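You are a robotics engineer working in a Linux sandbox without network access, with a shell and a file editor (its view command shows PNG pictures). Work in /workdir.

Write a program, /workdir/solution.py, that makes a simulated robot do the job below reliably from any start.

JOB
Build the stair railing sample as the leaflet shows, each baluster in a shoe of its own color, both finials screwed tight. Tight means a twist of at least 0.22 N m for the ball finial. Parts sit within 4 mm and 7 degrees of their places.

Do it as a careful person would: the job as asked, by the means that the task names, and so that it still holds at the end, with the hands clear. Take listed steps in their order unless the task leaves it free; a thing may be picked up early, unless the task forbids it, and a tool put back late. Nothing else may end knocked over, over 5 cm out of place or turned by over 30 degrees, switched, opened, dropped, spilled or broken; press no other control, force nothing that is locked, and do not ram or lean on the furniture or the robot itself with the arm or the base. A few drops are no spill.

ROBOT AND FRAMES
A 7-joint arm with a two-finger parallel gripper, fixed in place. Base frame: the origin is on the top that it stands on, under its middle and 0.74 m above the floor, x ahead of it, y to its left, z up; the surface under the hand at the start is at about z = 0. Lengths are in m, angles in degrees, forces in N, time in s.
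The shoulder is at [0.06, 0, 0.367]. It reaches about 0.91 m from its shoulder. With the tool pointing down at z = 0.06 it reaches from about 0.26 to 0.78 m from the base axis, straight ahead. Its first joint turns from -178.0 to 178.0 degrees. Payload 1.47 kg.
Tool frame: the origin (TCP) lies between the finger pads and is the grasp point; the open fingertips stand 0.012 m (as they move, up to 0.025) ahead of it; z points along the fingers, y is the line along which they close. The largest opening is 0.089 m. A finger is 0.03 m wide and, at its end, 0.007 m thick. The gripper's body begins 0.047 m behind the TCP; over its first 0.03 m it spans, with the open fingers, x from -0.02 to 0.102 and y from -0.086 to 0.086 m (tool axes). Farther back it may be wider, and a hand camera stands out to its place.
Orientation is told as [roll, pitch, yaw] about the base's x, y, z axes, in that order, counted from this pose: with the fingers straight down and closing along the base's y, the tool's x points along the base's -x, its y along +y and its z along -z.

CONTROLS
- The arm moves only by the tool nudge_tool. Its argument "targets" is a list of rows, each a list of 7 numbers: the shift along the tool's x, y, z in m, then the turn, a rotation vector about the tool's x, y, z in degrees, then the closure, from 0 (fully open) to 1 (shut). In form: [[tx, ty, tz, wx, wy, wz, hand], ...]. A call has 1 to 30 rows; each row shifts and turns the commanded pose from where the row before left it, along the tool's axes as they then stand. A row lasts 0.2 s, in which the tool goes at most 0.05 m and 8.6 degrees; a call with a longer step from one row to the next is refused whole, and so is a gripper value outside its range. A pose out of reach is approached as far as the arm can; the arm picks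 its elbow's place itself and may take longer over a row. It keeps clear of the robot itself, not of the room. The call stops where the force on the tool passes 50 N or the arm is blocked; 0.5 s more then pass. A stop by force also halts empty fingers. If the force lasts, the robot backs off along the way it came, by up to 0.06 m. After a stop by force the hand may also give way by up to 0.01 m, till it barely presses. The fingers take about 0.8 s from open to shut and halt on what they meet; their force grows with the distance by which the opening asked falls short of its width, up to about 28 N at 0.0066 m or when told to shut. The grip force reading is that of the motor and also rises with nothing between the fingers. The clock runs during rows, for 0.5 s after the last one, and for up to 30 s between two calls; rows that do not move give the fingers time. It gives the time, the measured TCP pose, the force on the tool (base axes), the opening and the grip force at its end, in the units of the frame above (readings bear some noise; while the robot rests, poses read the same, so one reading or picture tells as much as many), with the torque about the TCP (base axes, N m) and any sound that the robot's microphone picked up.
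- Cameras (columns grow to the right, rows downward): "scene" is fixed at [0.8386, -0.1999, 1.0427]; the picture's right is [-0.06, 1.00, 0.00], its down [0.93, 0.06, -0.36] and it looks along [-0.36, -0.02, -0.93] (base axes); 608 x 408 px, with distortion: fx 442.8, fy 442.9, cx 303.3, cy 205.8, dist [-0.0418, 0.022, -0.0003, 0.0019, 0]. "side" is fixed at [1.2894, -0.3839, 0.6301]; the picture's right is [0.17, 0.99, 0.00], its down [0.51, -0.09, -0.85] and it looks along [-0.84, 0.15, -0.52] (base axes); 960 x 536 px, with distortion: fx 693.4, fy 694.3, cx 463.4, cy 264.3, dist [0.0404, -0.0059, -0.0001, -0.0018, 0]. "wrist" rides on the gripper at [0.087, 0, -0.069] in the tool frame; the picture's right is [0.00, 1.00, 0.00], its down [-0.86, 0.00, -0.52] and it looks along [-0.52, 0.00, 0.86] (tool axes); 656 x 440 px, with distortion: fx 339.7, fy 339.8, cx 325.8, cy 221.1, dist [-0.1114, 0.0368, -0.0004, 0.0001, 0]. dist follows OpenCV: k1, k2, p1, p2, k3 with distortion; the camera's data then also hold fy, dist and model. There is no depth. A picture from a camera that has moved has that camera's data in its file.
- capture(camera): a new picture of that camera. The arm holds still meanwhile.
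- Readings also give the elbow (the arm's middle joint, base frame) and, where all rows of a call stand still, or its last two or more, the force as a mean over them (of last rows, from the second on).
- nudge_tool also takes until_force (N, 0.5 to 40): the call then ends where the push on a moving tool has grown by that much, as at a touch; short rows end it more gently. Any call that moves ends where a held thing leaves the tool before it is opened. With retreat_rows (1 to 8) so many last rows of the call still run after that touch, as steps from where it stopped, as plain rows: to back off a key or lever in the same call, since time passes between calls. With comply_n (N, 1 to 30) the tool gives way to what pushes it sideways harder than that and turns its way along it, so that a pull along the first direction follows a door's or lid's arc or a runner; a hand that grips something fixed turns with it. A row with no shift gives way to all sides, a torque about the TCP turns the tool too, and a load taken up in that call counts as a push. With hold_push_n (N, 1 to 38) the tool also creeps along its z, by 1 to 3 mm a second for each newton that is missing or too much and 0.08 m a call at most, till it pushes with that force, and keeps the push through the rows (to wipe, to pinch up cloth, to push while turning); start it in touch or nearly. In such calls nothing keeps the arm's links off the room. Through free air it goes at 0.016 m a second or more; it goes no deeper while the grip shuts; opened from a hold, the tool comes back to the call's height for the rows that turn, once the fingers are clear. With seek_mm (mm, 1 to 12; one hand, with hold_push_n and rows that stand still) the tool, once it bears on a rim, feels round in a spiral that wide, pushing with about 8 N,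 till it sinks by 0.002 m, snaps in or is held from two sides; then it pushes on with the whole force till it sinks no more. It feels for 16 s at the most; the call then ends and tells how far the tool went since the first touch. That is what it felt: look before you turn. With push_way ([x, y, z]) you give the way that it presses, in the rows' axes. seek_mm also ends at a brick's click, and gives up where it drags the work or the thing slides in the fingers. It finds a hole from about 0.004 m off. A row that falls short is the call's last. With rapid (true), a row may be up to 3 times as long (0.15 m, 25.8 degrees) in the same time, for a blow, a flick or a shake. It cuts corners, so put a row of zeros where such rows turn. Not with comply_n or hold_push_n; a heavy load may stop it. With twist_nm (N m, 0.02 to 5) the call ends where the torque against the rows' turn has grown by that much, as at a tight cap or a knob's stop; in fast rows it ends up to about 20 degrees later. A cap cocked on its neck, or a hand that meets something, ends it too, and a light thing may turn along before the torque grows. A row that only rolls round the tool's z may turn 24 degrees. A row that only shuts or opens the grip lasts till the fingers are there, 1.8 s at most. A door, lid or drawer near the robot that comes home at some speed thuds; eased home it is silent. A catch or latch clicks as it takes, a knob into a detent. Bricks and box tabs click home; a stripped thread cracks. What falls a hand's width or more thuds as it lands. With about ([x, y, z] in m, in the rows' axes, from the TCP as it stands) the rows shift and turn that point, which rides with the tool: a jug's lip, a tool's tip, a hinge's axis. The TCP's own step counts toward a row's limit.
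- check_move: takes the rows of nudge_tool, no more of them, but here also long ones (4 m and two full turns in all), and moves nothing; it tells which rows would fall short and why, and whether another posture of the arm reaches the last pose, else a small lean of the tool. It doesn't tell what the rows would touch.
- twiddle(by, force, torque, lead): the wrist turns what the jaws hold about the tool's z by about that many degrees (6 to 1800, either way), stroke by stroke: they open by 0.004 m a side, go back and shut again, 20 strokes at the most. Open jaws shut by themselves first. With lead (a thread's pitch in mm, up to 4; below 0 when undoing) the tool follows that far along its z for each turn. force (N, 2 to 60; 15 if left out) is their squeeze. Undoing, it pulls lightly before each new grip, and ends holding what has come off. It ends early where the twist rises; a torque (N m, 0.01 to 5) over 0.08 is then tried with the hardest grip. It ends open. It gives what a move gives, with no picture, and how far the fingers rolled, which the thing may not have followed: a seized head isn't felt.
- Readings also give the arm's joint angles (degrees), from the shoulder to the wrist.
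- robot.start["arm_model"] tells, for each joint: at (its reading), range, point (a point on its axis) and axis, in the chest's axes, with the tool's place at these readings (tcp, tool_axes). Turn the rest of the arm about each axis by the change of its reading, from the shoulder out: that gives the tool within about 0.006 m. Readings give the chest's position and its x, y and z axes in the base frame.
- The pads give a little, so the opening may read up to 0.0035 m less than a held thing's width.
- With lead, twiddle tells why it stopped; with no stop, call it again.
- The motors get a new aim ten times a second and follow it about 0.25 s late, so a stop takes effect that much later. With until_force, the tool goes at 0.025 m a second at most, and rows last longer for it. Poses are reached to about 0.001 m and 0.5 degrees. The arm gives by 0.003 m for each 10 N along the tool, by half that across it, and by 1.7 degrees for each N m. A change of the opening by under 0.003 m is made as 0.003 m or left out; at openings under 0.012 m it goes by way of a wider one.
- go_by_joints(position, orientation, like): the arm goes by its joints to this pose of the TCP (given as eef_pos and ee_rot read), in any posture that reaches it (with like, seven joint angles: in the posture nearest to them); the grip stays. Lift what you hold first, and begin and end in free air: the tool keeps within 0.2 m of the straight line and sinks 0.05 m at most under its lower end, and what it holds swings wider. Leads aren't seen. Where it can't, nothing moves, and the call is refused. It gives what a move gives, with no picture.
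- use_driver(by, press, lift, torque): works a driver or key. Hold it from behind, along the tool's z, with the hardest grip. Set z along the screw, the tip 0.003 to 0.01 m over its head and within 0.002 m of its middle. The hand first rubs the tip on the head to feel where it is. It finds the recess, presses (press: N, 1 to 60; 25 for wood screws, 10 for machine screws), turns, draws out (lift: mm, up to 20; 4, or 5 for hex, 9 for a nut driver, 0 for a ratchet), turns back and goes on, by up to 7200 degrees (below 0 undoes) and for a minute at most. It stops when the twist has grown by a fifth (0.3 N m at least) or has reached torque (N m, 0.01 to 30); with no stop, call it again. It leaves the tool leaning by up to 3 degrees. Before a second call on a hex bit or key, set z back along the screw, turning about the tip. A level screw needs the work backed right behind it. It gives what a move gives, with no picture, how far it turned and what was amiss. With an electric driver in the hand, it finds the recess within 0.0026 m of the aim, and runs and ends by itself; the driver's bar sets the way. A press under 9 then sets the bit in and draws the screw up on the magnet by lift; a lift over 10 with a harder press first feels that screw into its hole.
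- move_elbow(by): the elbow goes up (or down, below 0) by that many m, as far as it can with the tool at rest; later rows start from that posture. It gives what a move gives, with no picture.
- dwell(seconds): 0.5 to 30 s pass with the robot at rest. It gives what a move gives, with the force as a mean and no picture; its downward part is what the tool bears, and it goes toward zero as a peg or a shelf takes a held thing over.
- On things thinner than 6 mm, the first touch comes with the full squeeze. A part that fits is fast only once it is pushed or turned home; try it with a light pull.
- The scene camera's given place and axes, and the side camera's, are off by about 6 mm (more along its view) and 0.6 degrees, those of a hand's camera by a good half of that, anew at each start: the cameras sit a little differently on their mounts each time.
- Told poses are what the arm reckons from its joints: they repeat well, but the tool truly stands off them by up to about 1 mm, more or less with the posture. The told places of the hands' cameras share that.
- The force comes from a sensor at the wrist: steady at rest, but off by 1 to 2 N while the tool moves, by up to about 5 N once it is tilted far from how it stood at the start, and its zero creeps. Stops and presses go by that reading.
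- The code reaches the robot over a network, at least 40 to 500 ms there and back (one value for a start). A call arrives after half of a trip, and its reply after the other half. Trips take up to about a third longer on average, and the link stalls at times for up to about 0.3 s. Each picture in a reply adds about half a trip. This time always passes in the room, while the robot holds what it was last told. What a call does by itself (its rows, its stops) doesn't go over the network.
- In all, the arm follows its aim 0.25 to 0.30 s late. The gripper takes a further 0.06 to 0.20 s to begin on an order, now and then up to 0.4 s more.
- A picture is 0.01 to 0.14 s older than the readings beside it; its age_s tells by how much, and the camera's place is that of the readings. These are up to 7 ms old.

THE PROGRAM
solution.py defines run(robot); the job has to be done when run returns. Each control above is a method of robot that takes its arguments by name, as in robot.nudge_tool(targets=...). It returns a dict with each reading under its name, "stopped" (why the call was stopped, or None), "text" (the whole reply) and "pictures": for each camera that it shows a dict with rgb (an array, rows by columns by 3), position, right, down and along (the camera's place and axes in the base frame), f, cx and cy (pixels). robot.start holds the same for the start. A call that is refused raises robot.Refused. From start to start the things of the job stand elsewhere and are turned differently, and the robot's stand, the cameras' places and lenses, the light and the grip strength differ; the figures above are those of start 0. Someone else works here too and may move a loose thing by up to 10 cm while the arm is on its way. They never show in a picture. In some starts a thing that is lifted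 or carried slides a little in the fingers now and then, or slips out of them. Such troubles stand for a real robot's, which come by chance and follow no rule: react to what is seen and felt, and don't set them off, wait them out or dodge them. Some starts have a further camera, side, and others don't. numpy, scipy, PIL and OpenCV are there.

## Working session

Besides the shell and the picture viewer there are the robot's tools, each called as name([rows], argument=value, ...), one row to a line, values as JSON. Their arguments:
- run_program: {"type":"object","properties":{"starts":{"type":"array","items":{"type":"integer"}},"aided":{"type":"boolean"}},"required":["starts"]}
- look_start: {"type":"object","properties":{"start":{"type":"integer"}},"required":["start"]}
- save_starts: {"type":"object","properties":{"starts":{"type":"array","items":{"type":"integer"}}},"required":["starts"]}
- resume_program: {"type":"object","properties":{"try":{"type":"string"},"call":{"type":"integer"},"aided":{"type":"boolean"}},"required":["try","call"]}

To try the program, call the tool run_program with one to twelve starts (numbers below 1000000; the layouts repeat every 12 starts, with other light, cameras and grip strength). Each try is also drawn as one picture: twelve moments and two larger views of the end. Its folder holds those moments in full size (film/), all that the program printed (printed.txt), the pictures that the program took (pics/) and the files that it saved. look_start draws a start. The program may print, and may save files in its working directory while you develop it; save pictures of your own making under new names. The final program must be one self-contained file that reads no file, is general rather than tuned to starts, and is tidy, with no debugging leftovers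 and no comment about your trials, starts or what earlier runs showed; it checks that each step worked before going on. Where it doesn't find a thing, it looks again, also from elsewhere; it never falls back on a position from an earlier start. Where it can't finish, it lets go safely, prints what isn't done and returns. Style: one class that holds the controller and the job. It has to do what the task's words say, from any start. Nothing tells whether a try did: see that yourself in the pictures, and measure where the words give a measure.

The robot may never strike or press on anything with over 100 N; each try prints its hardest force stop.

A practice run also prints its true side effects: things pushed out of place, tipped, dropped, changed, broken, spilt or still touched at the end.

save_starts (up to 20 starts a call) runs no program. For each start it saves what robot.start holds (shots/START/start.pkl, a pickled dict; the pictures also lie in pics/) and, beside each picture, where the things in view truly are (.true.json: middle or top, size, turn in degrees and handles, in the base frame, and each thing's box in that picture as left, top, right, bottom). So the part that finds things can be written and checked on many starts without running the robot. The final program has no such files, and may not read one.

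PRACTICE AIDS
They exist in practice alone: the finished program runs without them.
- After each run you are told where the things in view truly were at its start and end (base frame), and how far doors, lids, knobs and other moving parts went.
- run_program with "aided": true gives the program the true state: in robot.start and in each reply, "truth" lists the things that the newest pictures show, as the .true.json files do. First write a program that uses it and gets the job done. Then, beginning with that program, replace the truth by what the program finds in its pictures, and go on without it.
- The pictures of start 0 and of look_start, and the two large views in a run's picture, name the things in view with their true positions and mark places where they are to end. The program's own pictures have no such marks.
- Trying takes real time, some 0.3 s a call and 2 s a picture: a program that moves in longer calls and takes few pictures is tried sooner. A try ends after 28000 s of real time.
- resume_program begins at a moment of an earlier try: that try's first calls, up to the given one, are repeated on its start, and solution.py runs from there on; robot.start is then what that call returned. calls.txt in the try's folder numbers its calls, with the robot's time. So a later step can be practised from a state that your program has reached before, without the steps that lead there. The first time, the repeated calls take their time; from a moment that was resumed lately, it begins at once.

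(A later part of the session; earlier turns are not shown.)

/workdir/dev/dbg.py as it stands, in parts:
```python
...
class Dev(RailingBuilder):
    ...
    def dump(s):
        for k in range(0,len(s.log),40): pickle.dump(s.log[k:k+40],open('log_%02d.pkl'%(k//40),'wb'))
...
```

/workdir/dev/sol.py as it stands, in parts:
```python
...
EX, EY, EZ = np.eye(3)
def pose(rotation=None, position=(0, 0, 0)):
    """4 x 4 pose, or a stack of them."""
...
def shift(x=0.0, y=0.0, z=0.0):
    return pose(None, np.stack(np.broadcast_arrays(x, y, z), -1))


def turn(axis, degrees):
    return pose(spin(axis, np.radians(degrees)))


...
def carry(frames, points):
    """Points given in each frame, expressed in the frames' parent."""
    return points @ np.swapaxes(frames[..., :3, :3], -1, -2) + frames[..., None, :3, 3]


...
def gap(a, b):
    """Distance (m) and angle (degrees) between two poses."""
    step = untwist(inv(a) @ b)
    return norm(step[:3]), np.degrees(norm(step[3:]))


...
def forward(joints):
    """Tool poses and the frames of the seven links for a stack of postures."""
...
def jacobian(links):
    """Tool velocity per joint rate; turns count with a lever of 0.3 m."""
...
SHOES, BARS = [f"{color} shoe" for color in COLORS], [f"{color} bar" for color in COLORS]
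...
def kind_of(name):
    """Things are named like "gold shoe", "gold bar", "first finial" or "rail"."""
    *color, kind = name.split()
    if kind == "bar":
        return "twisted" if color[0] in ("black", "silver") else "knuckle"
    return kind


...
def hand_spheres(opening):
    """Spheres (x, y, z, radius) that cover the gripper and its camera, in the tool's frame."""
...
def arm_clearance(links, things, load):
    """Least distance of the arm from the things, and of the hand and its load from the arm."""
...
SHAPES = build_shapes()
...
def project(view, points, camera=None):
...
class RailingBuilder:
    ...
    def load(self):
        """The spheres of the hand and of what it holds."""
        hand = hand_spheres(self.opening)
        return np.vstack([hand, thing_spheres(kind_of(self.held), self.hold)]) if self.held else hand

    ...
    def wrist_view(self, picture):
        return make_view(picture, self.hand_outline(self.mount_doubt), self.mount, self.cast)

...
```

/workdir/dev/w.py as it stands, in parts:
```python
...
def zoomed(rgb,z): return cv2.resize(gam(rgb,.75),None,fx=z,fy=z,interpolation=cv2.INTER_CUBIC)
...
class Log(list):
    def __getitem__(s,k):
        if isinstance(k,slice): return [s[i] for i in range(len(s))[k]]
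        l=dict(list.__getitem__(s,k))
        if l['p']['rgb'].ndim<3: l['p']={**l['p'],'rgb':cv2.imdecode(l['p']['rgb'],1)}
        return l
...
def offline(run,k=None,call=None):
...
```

```bash
cd /workdir/runs; grep -c "go_ t" 02[345]*/log.txt | awk -F: '{s+=$2} END {print s,"go calls"}'; grep -c "POSTURE OFF" 02[345]*/log.txt | sed 's/.log.txt//' | tr '\n' ' '; echo; grep -h REFUSED 02[345]*/log.txt | sed -E "s/.*REFUSED (.{20}).*'like': (\[[^]]*\]).* from (.*)/\1 \2 \3/; s/\.[0-9]+//g; s/,//g" | head -40; grep -E "OFF rail|^\* slide|^\* grip|INSTALL" 025_start10/log.txt | head -12 | cut -c1-150
```

```text
3435 go calls
023_start10:61 023_start13:129 023_start21:28 023_start23:50 023_start6:56 024_start10:12 024_start13:2 024_start21:0 024_start23:0 024_start6:0 025_start10:0 025_start23:20 025_start24:1 025_start26:0 025_start27:13 025_start28:0 025_start29:0 025_start31:1 025_start32:1 
it found no way ther [-108 -19 80 171 69 -9 51] [-115 17 79 155 1 27 30]
it found no way ther [-108 -19 80 171 69 -9 51] [-107 -0 75 163 34 8 42]
it found no way ther [-110 -9 80 167 52 -0 46] [-107 -0 75 163 34 8 42]
it found no way ther [-111 -5 80 165 43 4 44] [-107 -0 75 163 34 8 42]
it found no way ther [-110 -9 80 167 52 -0 46] [-106 -4 74 165 39 4 47]
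it found no way ther [-108 -19 80 171 69 -9 51] [-95 -8 56 171 14 -2 74]
it found no way ther [-109 -14 80 169 60 -5 49] [-95 -8 56 171 14 -2 74]
it found no way ther [67 -29 -55 158 31 -36 42] [46 6 -52 139 -57 -37 57]
it found no way ther [96 6 -93 139 157 -19 -10] [77 -9 -70 149 95 -25 15]
it found no way ther [15 55 -121 141 -88 -32 9] [6 62 -114 135 -34 8 1]
it found no way ther [-13 81 -159 159 25 112 -156] [9 83 -140 141 24 110 -93]
it found no way ther [-13 81 -159 159 25 112 -156] [-1 82 -150 150 24 111 -123]
it found no way ther [-13 81 -159 159 25 112 -156] [-8 82 -154 155 25 112 -140]
it found no way ther [-11 82 -157 157 25 112 -148] [-8 82 -154 155 25 112 -140]
it found no way ther [-13 81 -159 159 25 112 -156] [-32 92 -151 155 29 122 -167]
it found no way ther [-143 -9 79 150 -82 -8 -50] [-135 -52 82 160 -111 -57 -64]
it found no way ther [-143 -9 79 150 -82 -8 -50] [-139 -29 80 155 -98 -31 -57]
it found no way ther [-149 37 76 140 -56 44 -34] [-143 -9 79 151 -81 -8 -51]
it found no way ther [-146 13 77 145 -69 18 -42] [-143 -9 79 151 -81 -8 -51]
it found no way ther [-109 53 74 129 96 -47 -82] [-85 29 31 102 4 -9 0]
it found no way ther [-33 64 87 167 93 -64 15] [-40 41 94 157 118 -48 12]
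it found no way ther [-37 53 90 162 105 -56 14] [-40 41 94 157 118 -48 12]
it found no way ther [-33 64 87 167 93 -64 15] [-36 35 89 160 117 -42 4]
it found no way ther [-82 -49 107 126 61 55 -108] [-47 -13 88 146 110 10 -57]
it found no way ther [-110 -60 83 132 -64 -14 5] [-115 -35 106 138 -113 -56 -30]
it found no way ther [-125 -85 -0 121 24 143 -80] [-101 -68 27 137 -12 103 -75]
it found no way ther [0 80 -137 132 -93 -23 43] [7 73 -135 130 -105 -15 51]
it found no way ther [55 -100 -14 20 -5 84 -73] [49 -90 -48 49 -15 92 -76]
it found no way ther [105 -60 -2 108 43 135 -77] [80 -24 -43 110 29 160 -77]
it found no way ther [84 -99 -16 26 40 150 41] [101 -85 36 61 43 131 39]
it found no way ther [123 -98 -58 158 10 105 40] [124 -89 -46 67 31 152 105]
it found no way ther [-43 53 95 163 102 -61 15] [-31 18 76 137 61 -68 10]
it found no way ther [-43 53 95 163 102 -61 15] [-37 33 86 150 82 -63 13]
it found no way ther [-43 53 95 163 102 -61 15] [-40 42 91 157 93 -61 14]
it found no way ther [-34 60 89 166 96 -61 13] [-45 31 96 160 116 -42 4]
it found no way ther [-111 -84 21 124 -1 113 73] [-96 -32 49 99 -5 150 143]
it found no way ther [-111 -84 21 124 -1 113 73] [-92 -52 33 111 -5 132 120]
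it found no way ther [-8 92 131 107 54 129 121] [-20 70 90 119 52 102 132]
it found no way ther [-8 92 131 107 54 129 121] [-16 75 107 112 56 121 123]
it found no way ther [-11 87 120 110 53 122 124] [-16 75 107 112 56 121 123]
* grip rail 6.51 0.00
* gripped [ 0.4  0.2  0.   1.7  1.7 -3. ] [-0.2 -0.1 -0.2 -0.1 -1.9 -1.5]
* slide tread [  22.2  -36.6    0.     0.     0.  -418.9] 3.49
  OFF rail [ 10.6 -16.    0. ] tilt 0
INSTALL black shoe call 112 cpu 102
* grip black shoe 11.31 -16.00
INSTALL black shoe call 132 cpu 105
* grip black shoe 11.46 -16.00
INSTALL black shoe call 148 cpu 108
* grip black shoe 11.41 -16.00
INSTALL black shoe call 164 cpu 110
* grip black shoe 11.44 -16.00
```

```bash
cd /workdir/runs; cat > /workdir/dev/at.sh <<'E'
#!/bin/bash
# at.sh RUN CALL before after [width]
f=/workdir/runs/$1/log.txt; n=$(grep -nE "#$2( |$)" $f | head -1 | cut -d: -f1); sed -n "$((n-$3)),$((n+$4))p" $f | grep -v "TEXT stopped in row" | sed -E 's/ M\[[^]]*\]//; s/, /,/g; s/  +/ /g' | cut -c1-${5:-130}
E
cd /workdir/dev; bash at.sh 025_start28 296 6 8; echo; bash at.sh 025_start31 241 5 8; echo; bash at.sh 025_start32 53 7 10; echo;  bash at.sh 025_start32 504 12 2
```

```text
 #291 go_ t465 p[0.4965,-0.4535,0.1094] r[0.1,-19.9,-30.9] F[0.0,0.8,-0.7] op0.0272 
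 #292 nud t466 p[0.4964,-0.4537,0.1098] r[0.0,-20.0,-31.0] F[0.1,0.5,-0.1] op0.0272 
 #293 nud t467 p[0.5018,-0.4567,0.0965] r[0.0,-20.0,-30.9] F[0.0,0.3,0.0] op0.0272 
 pic 50
* seen gold bar 1.77 1.00 [-0. 0. -0.7 0. 3.9 0. ]
 #295 nud t468 p[0.5105,-0.4631,0.0632] r[0.0,-20.0,-30.9] F[0.0,0.4,0.0] op0.0272 
 #296 nud t471 p[0.5181,-0.4669,0.0389] r[0.0,-20.0,-30.9] F[0.0,0.4,0.1] op0.0272 {'until_force': 6} stopped in row 6: the force 
TROUBLE the hand met something on its way to the gold bar #296
 #297 nud t472 p[0.5181,-0.4668,0.0389] r[0.0,-20.0,-30.9] F[0.0,0.4,0.1] op0.0272 
 #298 nud t474 p[0.496,-0.454,0.1095] r[0.0,-20.0,-31.0] F[0.0,0.4,-0.1] op0.0272 
 #299 go_ t476 p[0.4977,-0.3102,0.3853] r[0.2,21.0,50.6] F[0.1,0.3,-0.1] op0.0272 
 #300 nud t477 p[0.4977,-0.3103,0.3853] r[0.3,21.0,50.6] F[0.2,0.4,-0.2] op0.0272 
 pic 51
* guess gold bar 1.67 [ 573.4 -499.5 18. ]

 #237 nud t438 p[0.5292,-0.4485,0.103] r[0.1,-15.2,-115.2] F[-0.8,0.0,-1.3] op0.0300 
 #238 nud t440 p[0.5284,-0.4516,0.0887] r[0.1,-14.7,-115.2] F[-0.3,0.0,-1.3] op0.0300 
 pic 45
* seen rest 1.19 0.67 [-0.6 0.2 -0. 0. 0. 1.5]
 #240 nud t442 p[0.5231,-0.4608,0.055] r[-0.2,-15.1,-115.2] F[-0.9,0.0,-1.4] op0.0300 
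 #241 nud t444 p[0.5236,-0.4639,0.0423] r[0.2,-15.3,-115.1] F[-0.5,1.0,-0.8] op0.0300 {'until_force': 6} stopped in row 6: the for
TROUBLE the hand met something on its way to the rest #241
 #242 nud t445 p[0.5227,-0.4634,0.0424] r[0.2,-15.2,-115.1] F[-0.6,0.5,-1.4] op0.0300 
 #243 nud t448 p[0.5306,-0.446,0.1153] r[0.2,-15.2,-115.1] F[-0.7,0.4,-1.5] op0.0300 
 #244 go_ t450 p[0.3719,-0.4626,0.3211] r[-4.1,26.6,-148.3] F[0.3,0.7,1.3] op0.0300 
 #245 nud t451 p[0.3728,-0.463,0.3209] r[-4.1,26.6,-148.3] F[-0.1,0.9,1.1] op0.0300 
 pic 46
* guess gold bar 1.71 [ 583.2 -464.2 18. ]

 pic 13
* seen black shoe 1.80 0.99 [ 0.1 -0. 0. 0. 0. 0.2]
 #48 nud t144 p[0.0495,0.3116,0.0572] r[-0.3,-7.6,-127.1] F[0.1,0.7,0.0] op0.0464 
 #49 nud t145 p[0.0499,0.313,0.0572] r[0.0,-7.9,-127.2] F[0.1,0.7,-0.1] op0.0464 
 #50 nud t146 p[0.0505,0.3122,0.0571] r[0.0,-7.9,-127.2] F[0.0,0.6,0.0] op0.0464 
 #51 nud t148 p[0.0476,0.3097,0.0326] r[0.0,-7.9,-127.2] F[0.0,0.7,0.1] op0.0464 {'until_force': 6} 
 #52 nud t149 p[0.0476,0.3096,0.0328] r[0.0,-7.9,-127.2] F[-0.1,0.7,0.2] op0.0464 
 #53 nud t150 p[0.0476,0.3096,0.0327] r[0.0,-7.9,-127.2] F[0.0,0.7,0.2] op0.0000 
TROUBLE the fingers did not close on the black shoe #53
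 #54 nud t151 p[0.0476,0.3096,0.0327] r[0.0,-7.9,-127.2] F[0.0,0.7,0.2] op0.0000 
 #55 nud t152 p[0.0476,0.3096,0.0327] r[0.0,-7.9,-127.2] F[-0.1,0.8,0.2] op0.0160 
 #56 nud t155 p[0.0532,0.3174,0.1073] r[0.0,-7.9,-127.2] F[0.0,0.8,-0.1] op0.0160 
 #57 go_ t157 p[0.0644,0.2774,0.3623] r[-4.0,8.3,-102.2] F[-0.3,0.6,-0.3] op0.0160 
 #58 nud t158 p[0.0643,0.2771,0.3619] r[-4.0,8.1,-102.2] F[0.1,0.4,-0.3] op0.0160 
 pic 14
* guess black shoe 1.35 [ 75.1 346.6 20. ]
 #60 go_ t162 p[0.1431,0.3172,0.1456] r[8.6,-13.7,140.5] F[-0.1,0.6,-0.3] op0.0160 
 #61 nud t163 p[0.1427,0.3173,0.1458] r[8.5,-13.7,140.7] F[-0.1,0.6,-0.2] op0.0160 

 #497 nud t760 p[0.3571,0.1949,0.2223] r[0.1,66.1,96.2] F[-1.0,0.1,-1.8] op0.0129 
 #498 nud t762 p[0.358,0.1951,0.2219] r[0.4,66.7,96.5] F[-0.8,0.1,-2.0] op0.0129 
 #499 nud t763 p[0.3581,0.1954,0.2227] r[0.4,66.6,96.5] F[-1.0,0.0,-1.8] op0.0129 
 pic 90
 TRUEHOLD copper bar [-1.3 0.4 -4.5] tilt 177 est 180 yaw -174.00 est -174
* hold 0.00 [-0. -0. 0. -0. -0. -0.]
 #501 nud t765 p[0.3599,0.1673,0.2102] r[-0.6,66.3,95.6] F[-1.0,0.2,-1.8] op0.0129 
 #502 nud t766 p[0.3598,0.1677,0.2103] r[-0.6,66.3,95.6] F[-1.0,0.2,-1.8] op0.0129 
 #503 nud t767 p[0.3608,0.1683,0.2101] r[0.4,66.5,96.5] F[-1.1,0.1,-1.9] op0.0129 
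 pic 91
 TRUEHOLD copper bar [-0.7 0.1 -4.7] tilt 176 est 180 yaw -174.00 est -174
* hold 8.67 [ 1.1 0. -0.2 0. -59.3 -0. ]
TROUBLE the copper bar cannot be put there as it is held #504
 #505 nud t768 p[0.3608,0.1681,0.21] r[0.4,66.5,96.5] F[-1.1,0.1,-1.7] op0.0129 
INSTALL copper bar call 505 cpu 119
```

```bash
cd /workdir/dev; bash at.sh 025_start32 504 90 50 | grep -E "hold|TRUEHOLD|short|INSTALL|grip|sits" | cut -c1-90 | tail -42
```

```text
 TRUEHOLD copper bar [ 0.7 0.4 -0.5] tilt 180 est 180 yaw -174.00 est -174
* hold 0.00 [ 0. 0. -0. -0. -0. 0.]
 TRUEHOLD copper bar [ 0.5 -0.1 -0.8] tilt 180 est 180 yaw -174.00 est -174
* hold 0.00 [ 0. -0. 0. -0. 0. 0.]
 TRUEHOLD copper bar [ 0.9 0.6 -1.1] tilt 180 est 180 yaw -174.00 est -174
* hold 11.72 [-1.5 0. 0.3 -0. 80.3 0. ]
 TRUEHOLD copper bar [-1.9 -0.2 -6.2] tilt 176 est 180 yaw -174.00 est -174
* hold 0.00 [ 0. -0. -0. 0. 0. 0.]
 TRUEHOLD copper bar [-1.1 0.5 -6.4] tilt 175 est 180 yaw -174.00 est -174
* hold 0.00 [ 0. 0. 0. -0. -0. 0.]
 TRUEHOLD copper bar [-1.8 0. -5.9] tilt 175 est 180 yaw -174.00 est -174
* hold 11.72 [ 1.5 0. -0.2 0. -80.3 -0. ]
 TRUEHOLD copper bar [ 0.8 0.7 -1.4] tilt 180 est 180 yaw -174.00 est -174
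* hold 0.00 [ 0. 0. -0. -0. 0. 0.]
 TRUEHOLD copper bar [ 1.2 0.1 -1.4] tilt 180 est 180 yaw -174.00 est -174
* hold 0.00 [-0. 0. 0. 0. 0. 0.]
 TRUEHOLD copper bar [ 1.1 0.3 -1.5] tilt 180 est 180 yaw -174.00 est -174
* hold 9.18 [-1.2 -0. 0.3 0. 62.8 -0. ]
 TRUEHOLD copper bar [-1.2 0.4 -4.6] tilt 177 est 180 yaw -174.00 est -174
* hold 0.00 [ 0. -0. 0. 0. -0. -0.]
 TRUEHOLD copper bar [-1.3 0.4 -4.5] tilt 177 est 180 yaw -174.00 est -174
* hold 0.00 [-0. -0. 0. -0. -0. -0.]
 TRUEHOLD copper bar [-0.7 0.1 -4.7] tilt 176 est 180 yaw -174.00 est -174
* hold 8.67 [ 1.1 0. -0.2 0. -59.3 -0. ]
INSTALL copper bar call 505 cpu 119
 TRUEHOLD copper bar [ 0.7 0.4 -1.2] tilt 180 est 180 yaw -174.00 est -174
* hold 0.00 [-0. -0. -0. -0. 0. -0.]
 TRUEHOLD copper bar [ 0.3 0.5 -1.1] tilt 180 est 180 yaw -174.00 est -174
* hold 0.00 [-0. -0. 0. -0. 0. -0.]
 TRUEHOLD copper bar [ 0.6 0.1 -1.3] tilt 180 est 180 yaw -174.00 est -174
* hold 0.51 [ 0.1 0. -0. -0. -3.5 0. ]
* short [ 0.4 -0.2 1.1 0. 1.8 1.2]
* sits copper bar 1.55 0.91 [ 0.3 -1. 0.8 22.7 0.1 -6.7]
INSTALL rail call 528 cpu 120
* grip rail 6.22 0.00
```

```bash
cd /workdir/dev; cat > t9.py <<'E'
from w import *
import sys
run=sys.argv[1];out=[]
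for k in map(int,sys.argv[2:]):
    b,L=offline(run,k=k);V=[b.wrist_view(L[i]['p']) for i in(k-2,k-1,k)];F=b.tool@b.hold
    pivot = min(carry(F, np.outer([-0.068, 0.068], EZ)), key=lambda point: norm(point - b.tool[:3, 3]))
    col=int(project(V[-1],pivot)[0]);last=project(V[-1],carry(F,SHAPES[kind_of(b.held)].edges[:,0]))[:,1].max()
    ch=np.ptp([v.rgb for v in V],axis=0);r=int(last)
    print(k,col,last,ch[r-8:r+24,col-4:col+5].mean((1,2)).round())
    out.append(np.hstack([zoomed(np.uint8(x[r-50:r+40,col-40:col+40]),3) for x in [v.rgb for v in V]+[ch]]))
cv2.imwrite('/workdir/out/a.png',np.vstack(out)[...,::-1])
E
python3 t9.py 025_start32 82 94
```

```text
82 328 405.8135707666497 [ 34.  33.  33.  34.  35.  36.  40.  59. 102. 148. 176. 176. 161. 149. 131.  95.  54.  43.  44.  47.  57.  60.  59.  57.  56.  55.  52.  44.  49.  68.  81.  85.]
94 329 404.51879440360466 [ 25.  23.  21.  21.  22.  23.  24.  27.  40.  74. 111. 134. 136. 128. 114.  96.  69.  52.  45.  47.  58.  62.  61.  60.  59.  57.  55.  51.  41.  50.  68.  82.]
```

View /workdir/out/a.png

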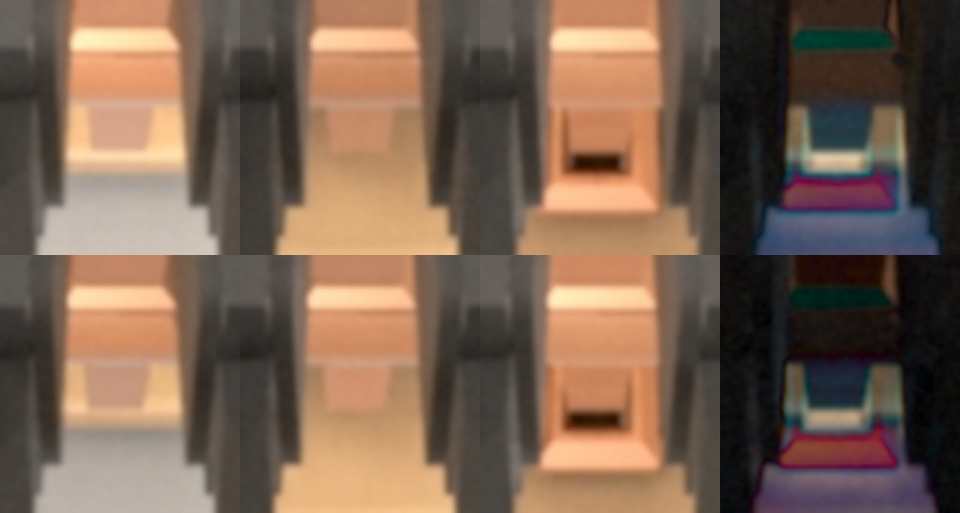

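```bash
cd /workdir/dev; cat > t10.py <<'E'
from w import *
import glob
D=[]
for d in sorted(glob.glob('/workdir/runs/02[345]_*')):
    run=d.split('/')[-1];b,L=offline(run,k=0);R=[list.__getitem__(L,i) for i in range(len(L))]
    for k in range(2,len(L)):
        l=R[k]
        if l['held'] in BARS and all(R[j]['held']==l['held'] and .02<gap(R[j]['tool'],R[j+1]['tool'])[0]<.04 and gap(R[j]['tool'],R[j+1]['tool'])[1]<2 for j in(k-2,k-1)):
            b.mount,b.cast,b.tool,b.opening=l['mount'],l['cast'],l['tool'],l['opening']
            V=[b.wrist_view(L[i]['p']) for i in(k-2,k-1,k)];F=b.tool@l['hold'];n=l['held']
            pivot = min(carry(F, np.outer([-0.068, 0.068], EZ)), key=lambda point: norm(point - b.tool[:3, 3]));about=pose(b.tool[:3,:3],pivot)
            A=np.arange(-12,30,.2);frames=about@turn(1,A)@inv(about)@F
            last=project(V[-1],carry(frames,SHAPES[kind_of(n)].edges[:,0]))[...,1].max(1);col=int(project(V[-1],pivot)[0])
            T=[t for t in l['truth'] if n.split()[0] in t['name'] and 'shoe' not in t['name']]
            a=A[np.argmin(norm(frames[:,:3,3]-T[0]['centre'],axis=1))] if T else np.nan
            D.append((run,k,n,a,last,np.array([v.rgb[:,col-4:col+5] for v in V])))
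pickle.dump(D,open('tips.pkl','wb'));print(len(D))
E
python3 t10.py; cat > t11.py <<'E'
from w import *
D=pickle.load(open('tips.pkl','rb'));A=np.arange(-12,30,.2);tiles=[]
for run,k,n,a,last,S in D:
    change=np.ptp(S,axis=0).mean((1,2));E=norm(np.gradient(S.mean(2),axis=1),axis=2)
    r=last[np.argmin(abs(A-a))]
    t=np.hstack([S[0],S[1],S[2]]+[np.clip(x,0,255)[:,None,None]*np.ones((1,4,3)) for x in(change*2,np.median(E,0)*12,E.min(0)*20)]+[np.zeros((440,3,3))])
    t[int(min(r+.5,439)),-3:]=(0,255,0);t[int(last.min()),-3:]=(255,0,0);tiles.append(t[365:440])
tiles+=[0*tiles[0]]*(-len(tiles)%15)
im=np.vstack([np.hstack(tiles[i:i+15]) for i in range(0,len(tiles),15)])
cv2.imwrite('/workdir/out/a.png',cv2.resize(np.uint8(im),None,fx=2.4,fy=2.4,interpolation=cv2.INTER_NEAREST)[...,::-1])
E
python3 t11.py
```

```text
81
```

View /workdir/out/a.png

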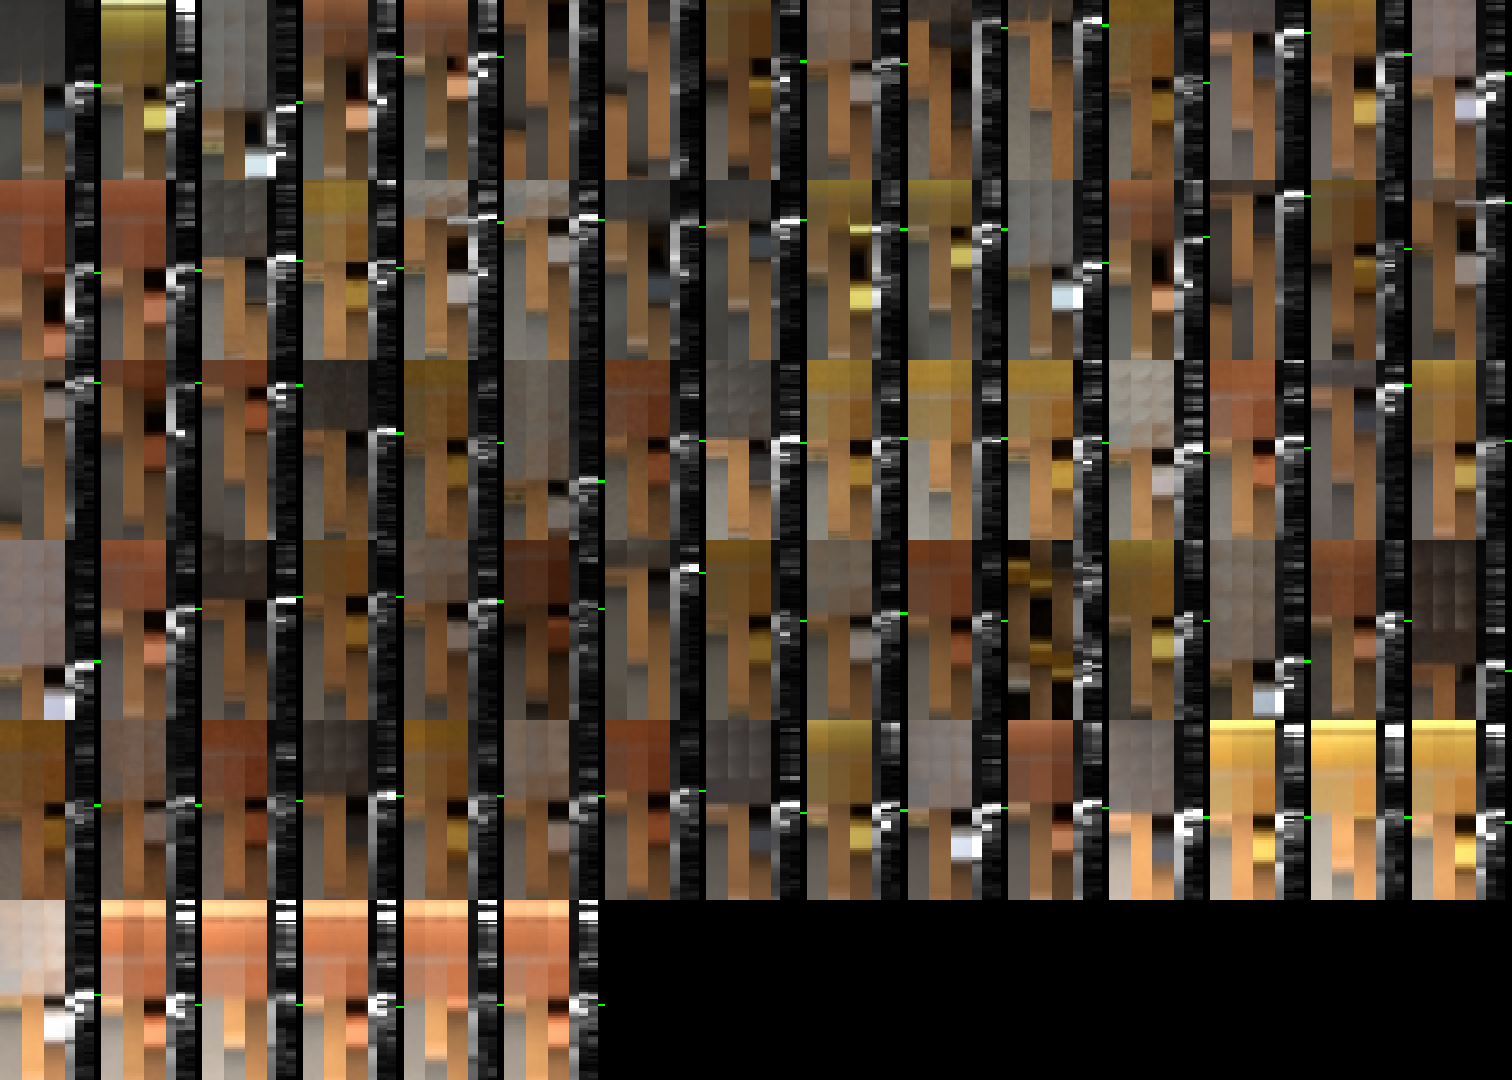

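```bash
cd /workdir/dev; cat > t12.py <<'E'
from w import *
from scipy.ndimage import minimum_filter1d
D=pickle.load(open('tips.pkl','rb'));A=np.arange(-12,30,.2)
fs={'abs':lambda S:np.ptp(S,axis=0).mean((1,2)),'log':lambda S:100*np.ptp(np.log(S+30),axis=0).mean((1,2)),'log80':lambda S:100*np.ptp(np.log(S+80),axis=0).mean((1,2)),'rel':lambda S:100*np.ptp(S,axis=0).mean((1,2))/(S[:,-80:].mean()+30)}
for nm,f in fs.items():
    on,off=[],[]
    for run,k,n,a,last,S in D:
        r=last[np.argmin(abs(A-a))]
        if np.isnan(a) or r<last.min()+10 or r>430: continue
        c=minimum_filter1d(f(S),4,origin=-2);r=int(r)
        on.append(c[int(last.min())-3:r-6].max());off.append(c[r-3:r+5].max())
    print(nm,np.sort(on)[-9:].round(),np.sort(off)[:8].round())
for nm,T in(('abs',28),('log',22),('log',26),('log',30),('log80',17),('log80',20)):
    e=[]
    for run,k,n,a,last,S in D:
        change=fs[nm](S);ch=np.flatnonzero(np.convolve(change>T,np.ones(4),'valid')==4);ch=ch[(ch>last.min()-3)&(ch<last.max())]
        if not len(ch): e.append(50);continue
        c2=fs['abs'](S);row=ch[0]-1.5+np.argmax(np.diff(c2[ch[0]-2:ch[0]+5]))
        e.append(99 if row<last.min()+3 else A[np.argmax(last<row)]-a)
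    e=np.array(e);print(nm,T,np.sort(abs(e))[-12:].round(1),e[abs(e)<2].mean().round(2),e[abs(e)<2].std().round(2))
E
python3 t12.py
```

```text
abs [25. 26. 26. 26. 26. 32. 35. 35. 35.] [36. 44. 44. 45. 46. 47. 47. 51.]
log [24. 25. 26. 26. 27. 27. 29. 29. 29.] [41. 43. 46. 46. 48. 51. 52. 52.]
log80 [16. 17. 17. 18. 18. 18. 18. 18. 20.] [28. 28. 30. 31. 32. 33. 34. 36.]
rel [20. 20. 21. 23. 23. 23. 23. 24. 25.] [35. 36. 40. 40. 41. 41. 42. 44.]
abs 28 [0.8 0.8 0.8 0.8 0.8 1.  1.  1.  4.4 4.6 4.6 5.2] 0.27 0.39
log 22 [3.4 3.6 3.8 4.2 4.4 4.4 4.8 5.  5.2 5.4 5.6 5.6] 0.26 0.4
log 26 [0.8 1.  1.  1.  1.2 1.8 2.4 2.8 3.2 3.4 4.4 5.6] 0.3 0.44
log 30 [0.8 0.8 0.8 0.8 0.8 0.8 0.8 0.8 1.  1.  1.  1.2] 0.28 0.41
log80 17 [0.8 0.8 1.  1.  1.  1.2 2.8 3.2 3.8 4.2 4.2 4.4] 0.28 0.41
log80 20 [0.8 0.8 0.8 0.8 0.8 0.8 0.8 0.8 1.  1.  1.  1.2] 0.27 0.41
```

```bash
cd /workdir/dev; sed -i "s/c2=fs\['abs'\](S)/c2=change/; s/for nm,T in(.*/for nm,T in(('log',35),('log80',24)):/" t12.py; python3 t12.py | tail -2
cat > t13.py <<'E'
from w import *
for q,ok in (([1,86,-116,154,64,98,126],1),([-27,-23,7,155,3,48,-36],1),([-145,47,114,148,133,-66,-77],1),([-85,-75,64,155,60,87,99],.7),([-34,42,98,133,133,-64,12],0),([-120,-36,83,132,-137,-60,-19],1),([-88,36,92,129,137,-60,-108],0),([38,-31,-8,161,-6,50,74],1),([24,-52,-55,157,-45,67,33],1)):
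    Q=np.radians(np.tile(q,(12,1)));Q[:,6]=np.radians(np.arange(-165,180,30));T,L=forward(Q)
    print(ok,q,(arm_clearance(L,{'stand':np.eye(4),'table':shift(y=9)},hand_spheres(.04))*1000).round(),np.linalg.svd(jacobian(L),compute_uv=False)[0,-1].round(3))
E
python3 t13.py
```

```text
log 35 [0.6 0.6 0.6 0.8 0.8 0.8 0.8 0.8 1.  1.  1.  1. ] 0.15 0.45
log80 24 [0.6 0.6 0.8 0.8 0.8 0.8 0.8 0.8 0.8 1.  1.  1. ] 0.19 0.44
1 [1, 86, -116, 154, 64, 98, 126] [31. 31. 31. 31. 31. 31. 31. 31. 31. 31. 31. 31.] 0.134
1 [-27, -23, 7, 155, 3, 48, -36] [31. 31. 31. 31. 31. 31. 31. 31. 31. 31. 31. 31.] 0.144
1 [-145, 47, 114, 148, 133, -66, -77] [ 30.  23.  21.  31.  26.  26.  19. -17. -21.   9.  26.  26.] 0.109
0.7 [-85, -75, 64, 155, 60, 87, 99] [31. 31. 31. 31. 31. 31. 31. 31. 31. 31. 27. 31.] 0.133
0 [-34, 42, 98, 133, 133, -64, 12] [31. 31. 31. 31. 31. 31. 31. 31. 31. 31. 31. 31.] 0.101
1 [-120, -36, 83, 132, -137, -60, -19] [31. 31. 31. 31. 31. 31. 31. 31. 31. 31. 31. 31.] 0.09
0 [-88, 36, 92, 129, 137, -60, -108] [31. 31. 31. 31. 31. 31. 31. 31. 31. 31. 31. 31.] 0.091
1 [38, -31, -8, 161, -6, 50, 74] [31. 31. 31. 31. 31. 31. 31. 31. 31. 31. 31. 31.] 0.143
1 [24, -52, -55, 157, -45, 67, 33] [31. 31. 31. 31. 31. 31. 31. 31. 31. 31. 31. 31.] 0.122
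```

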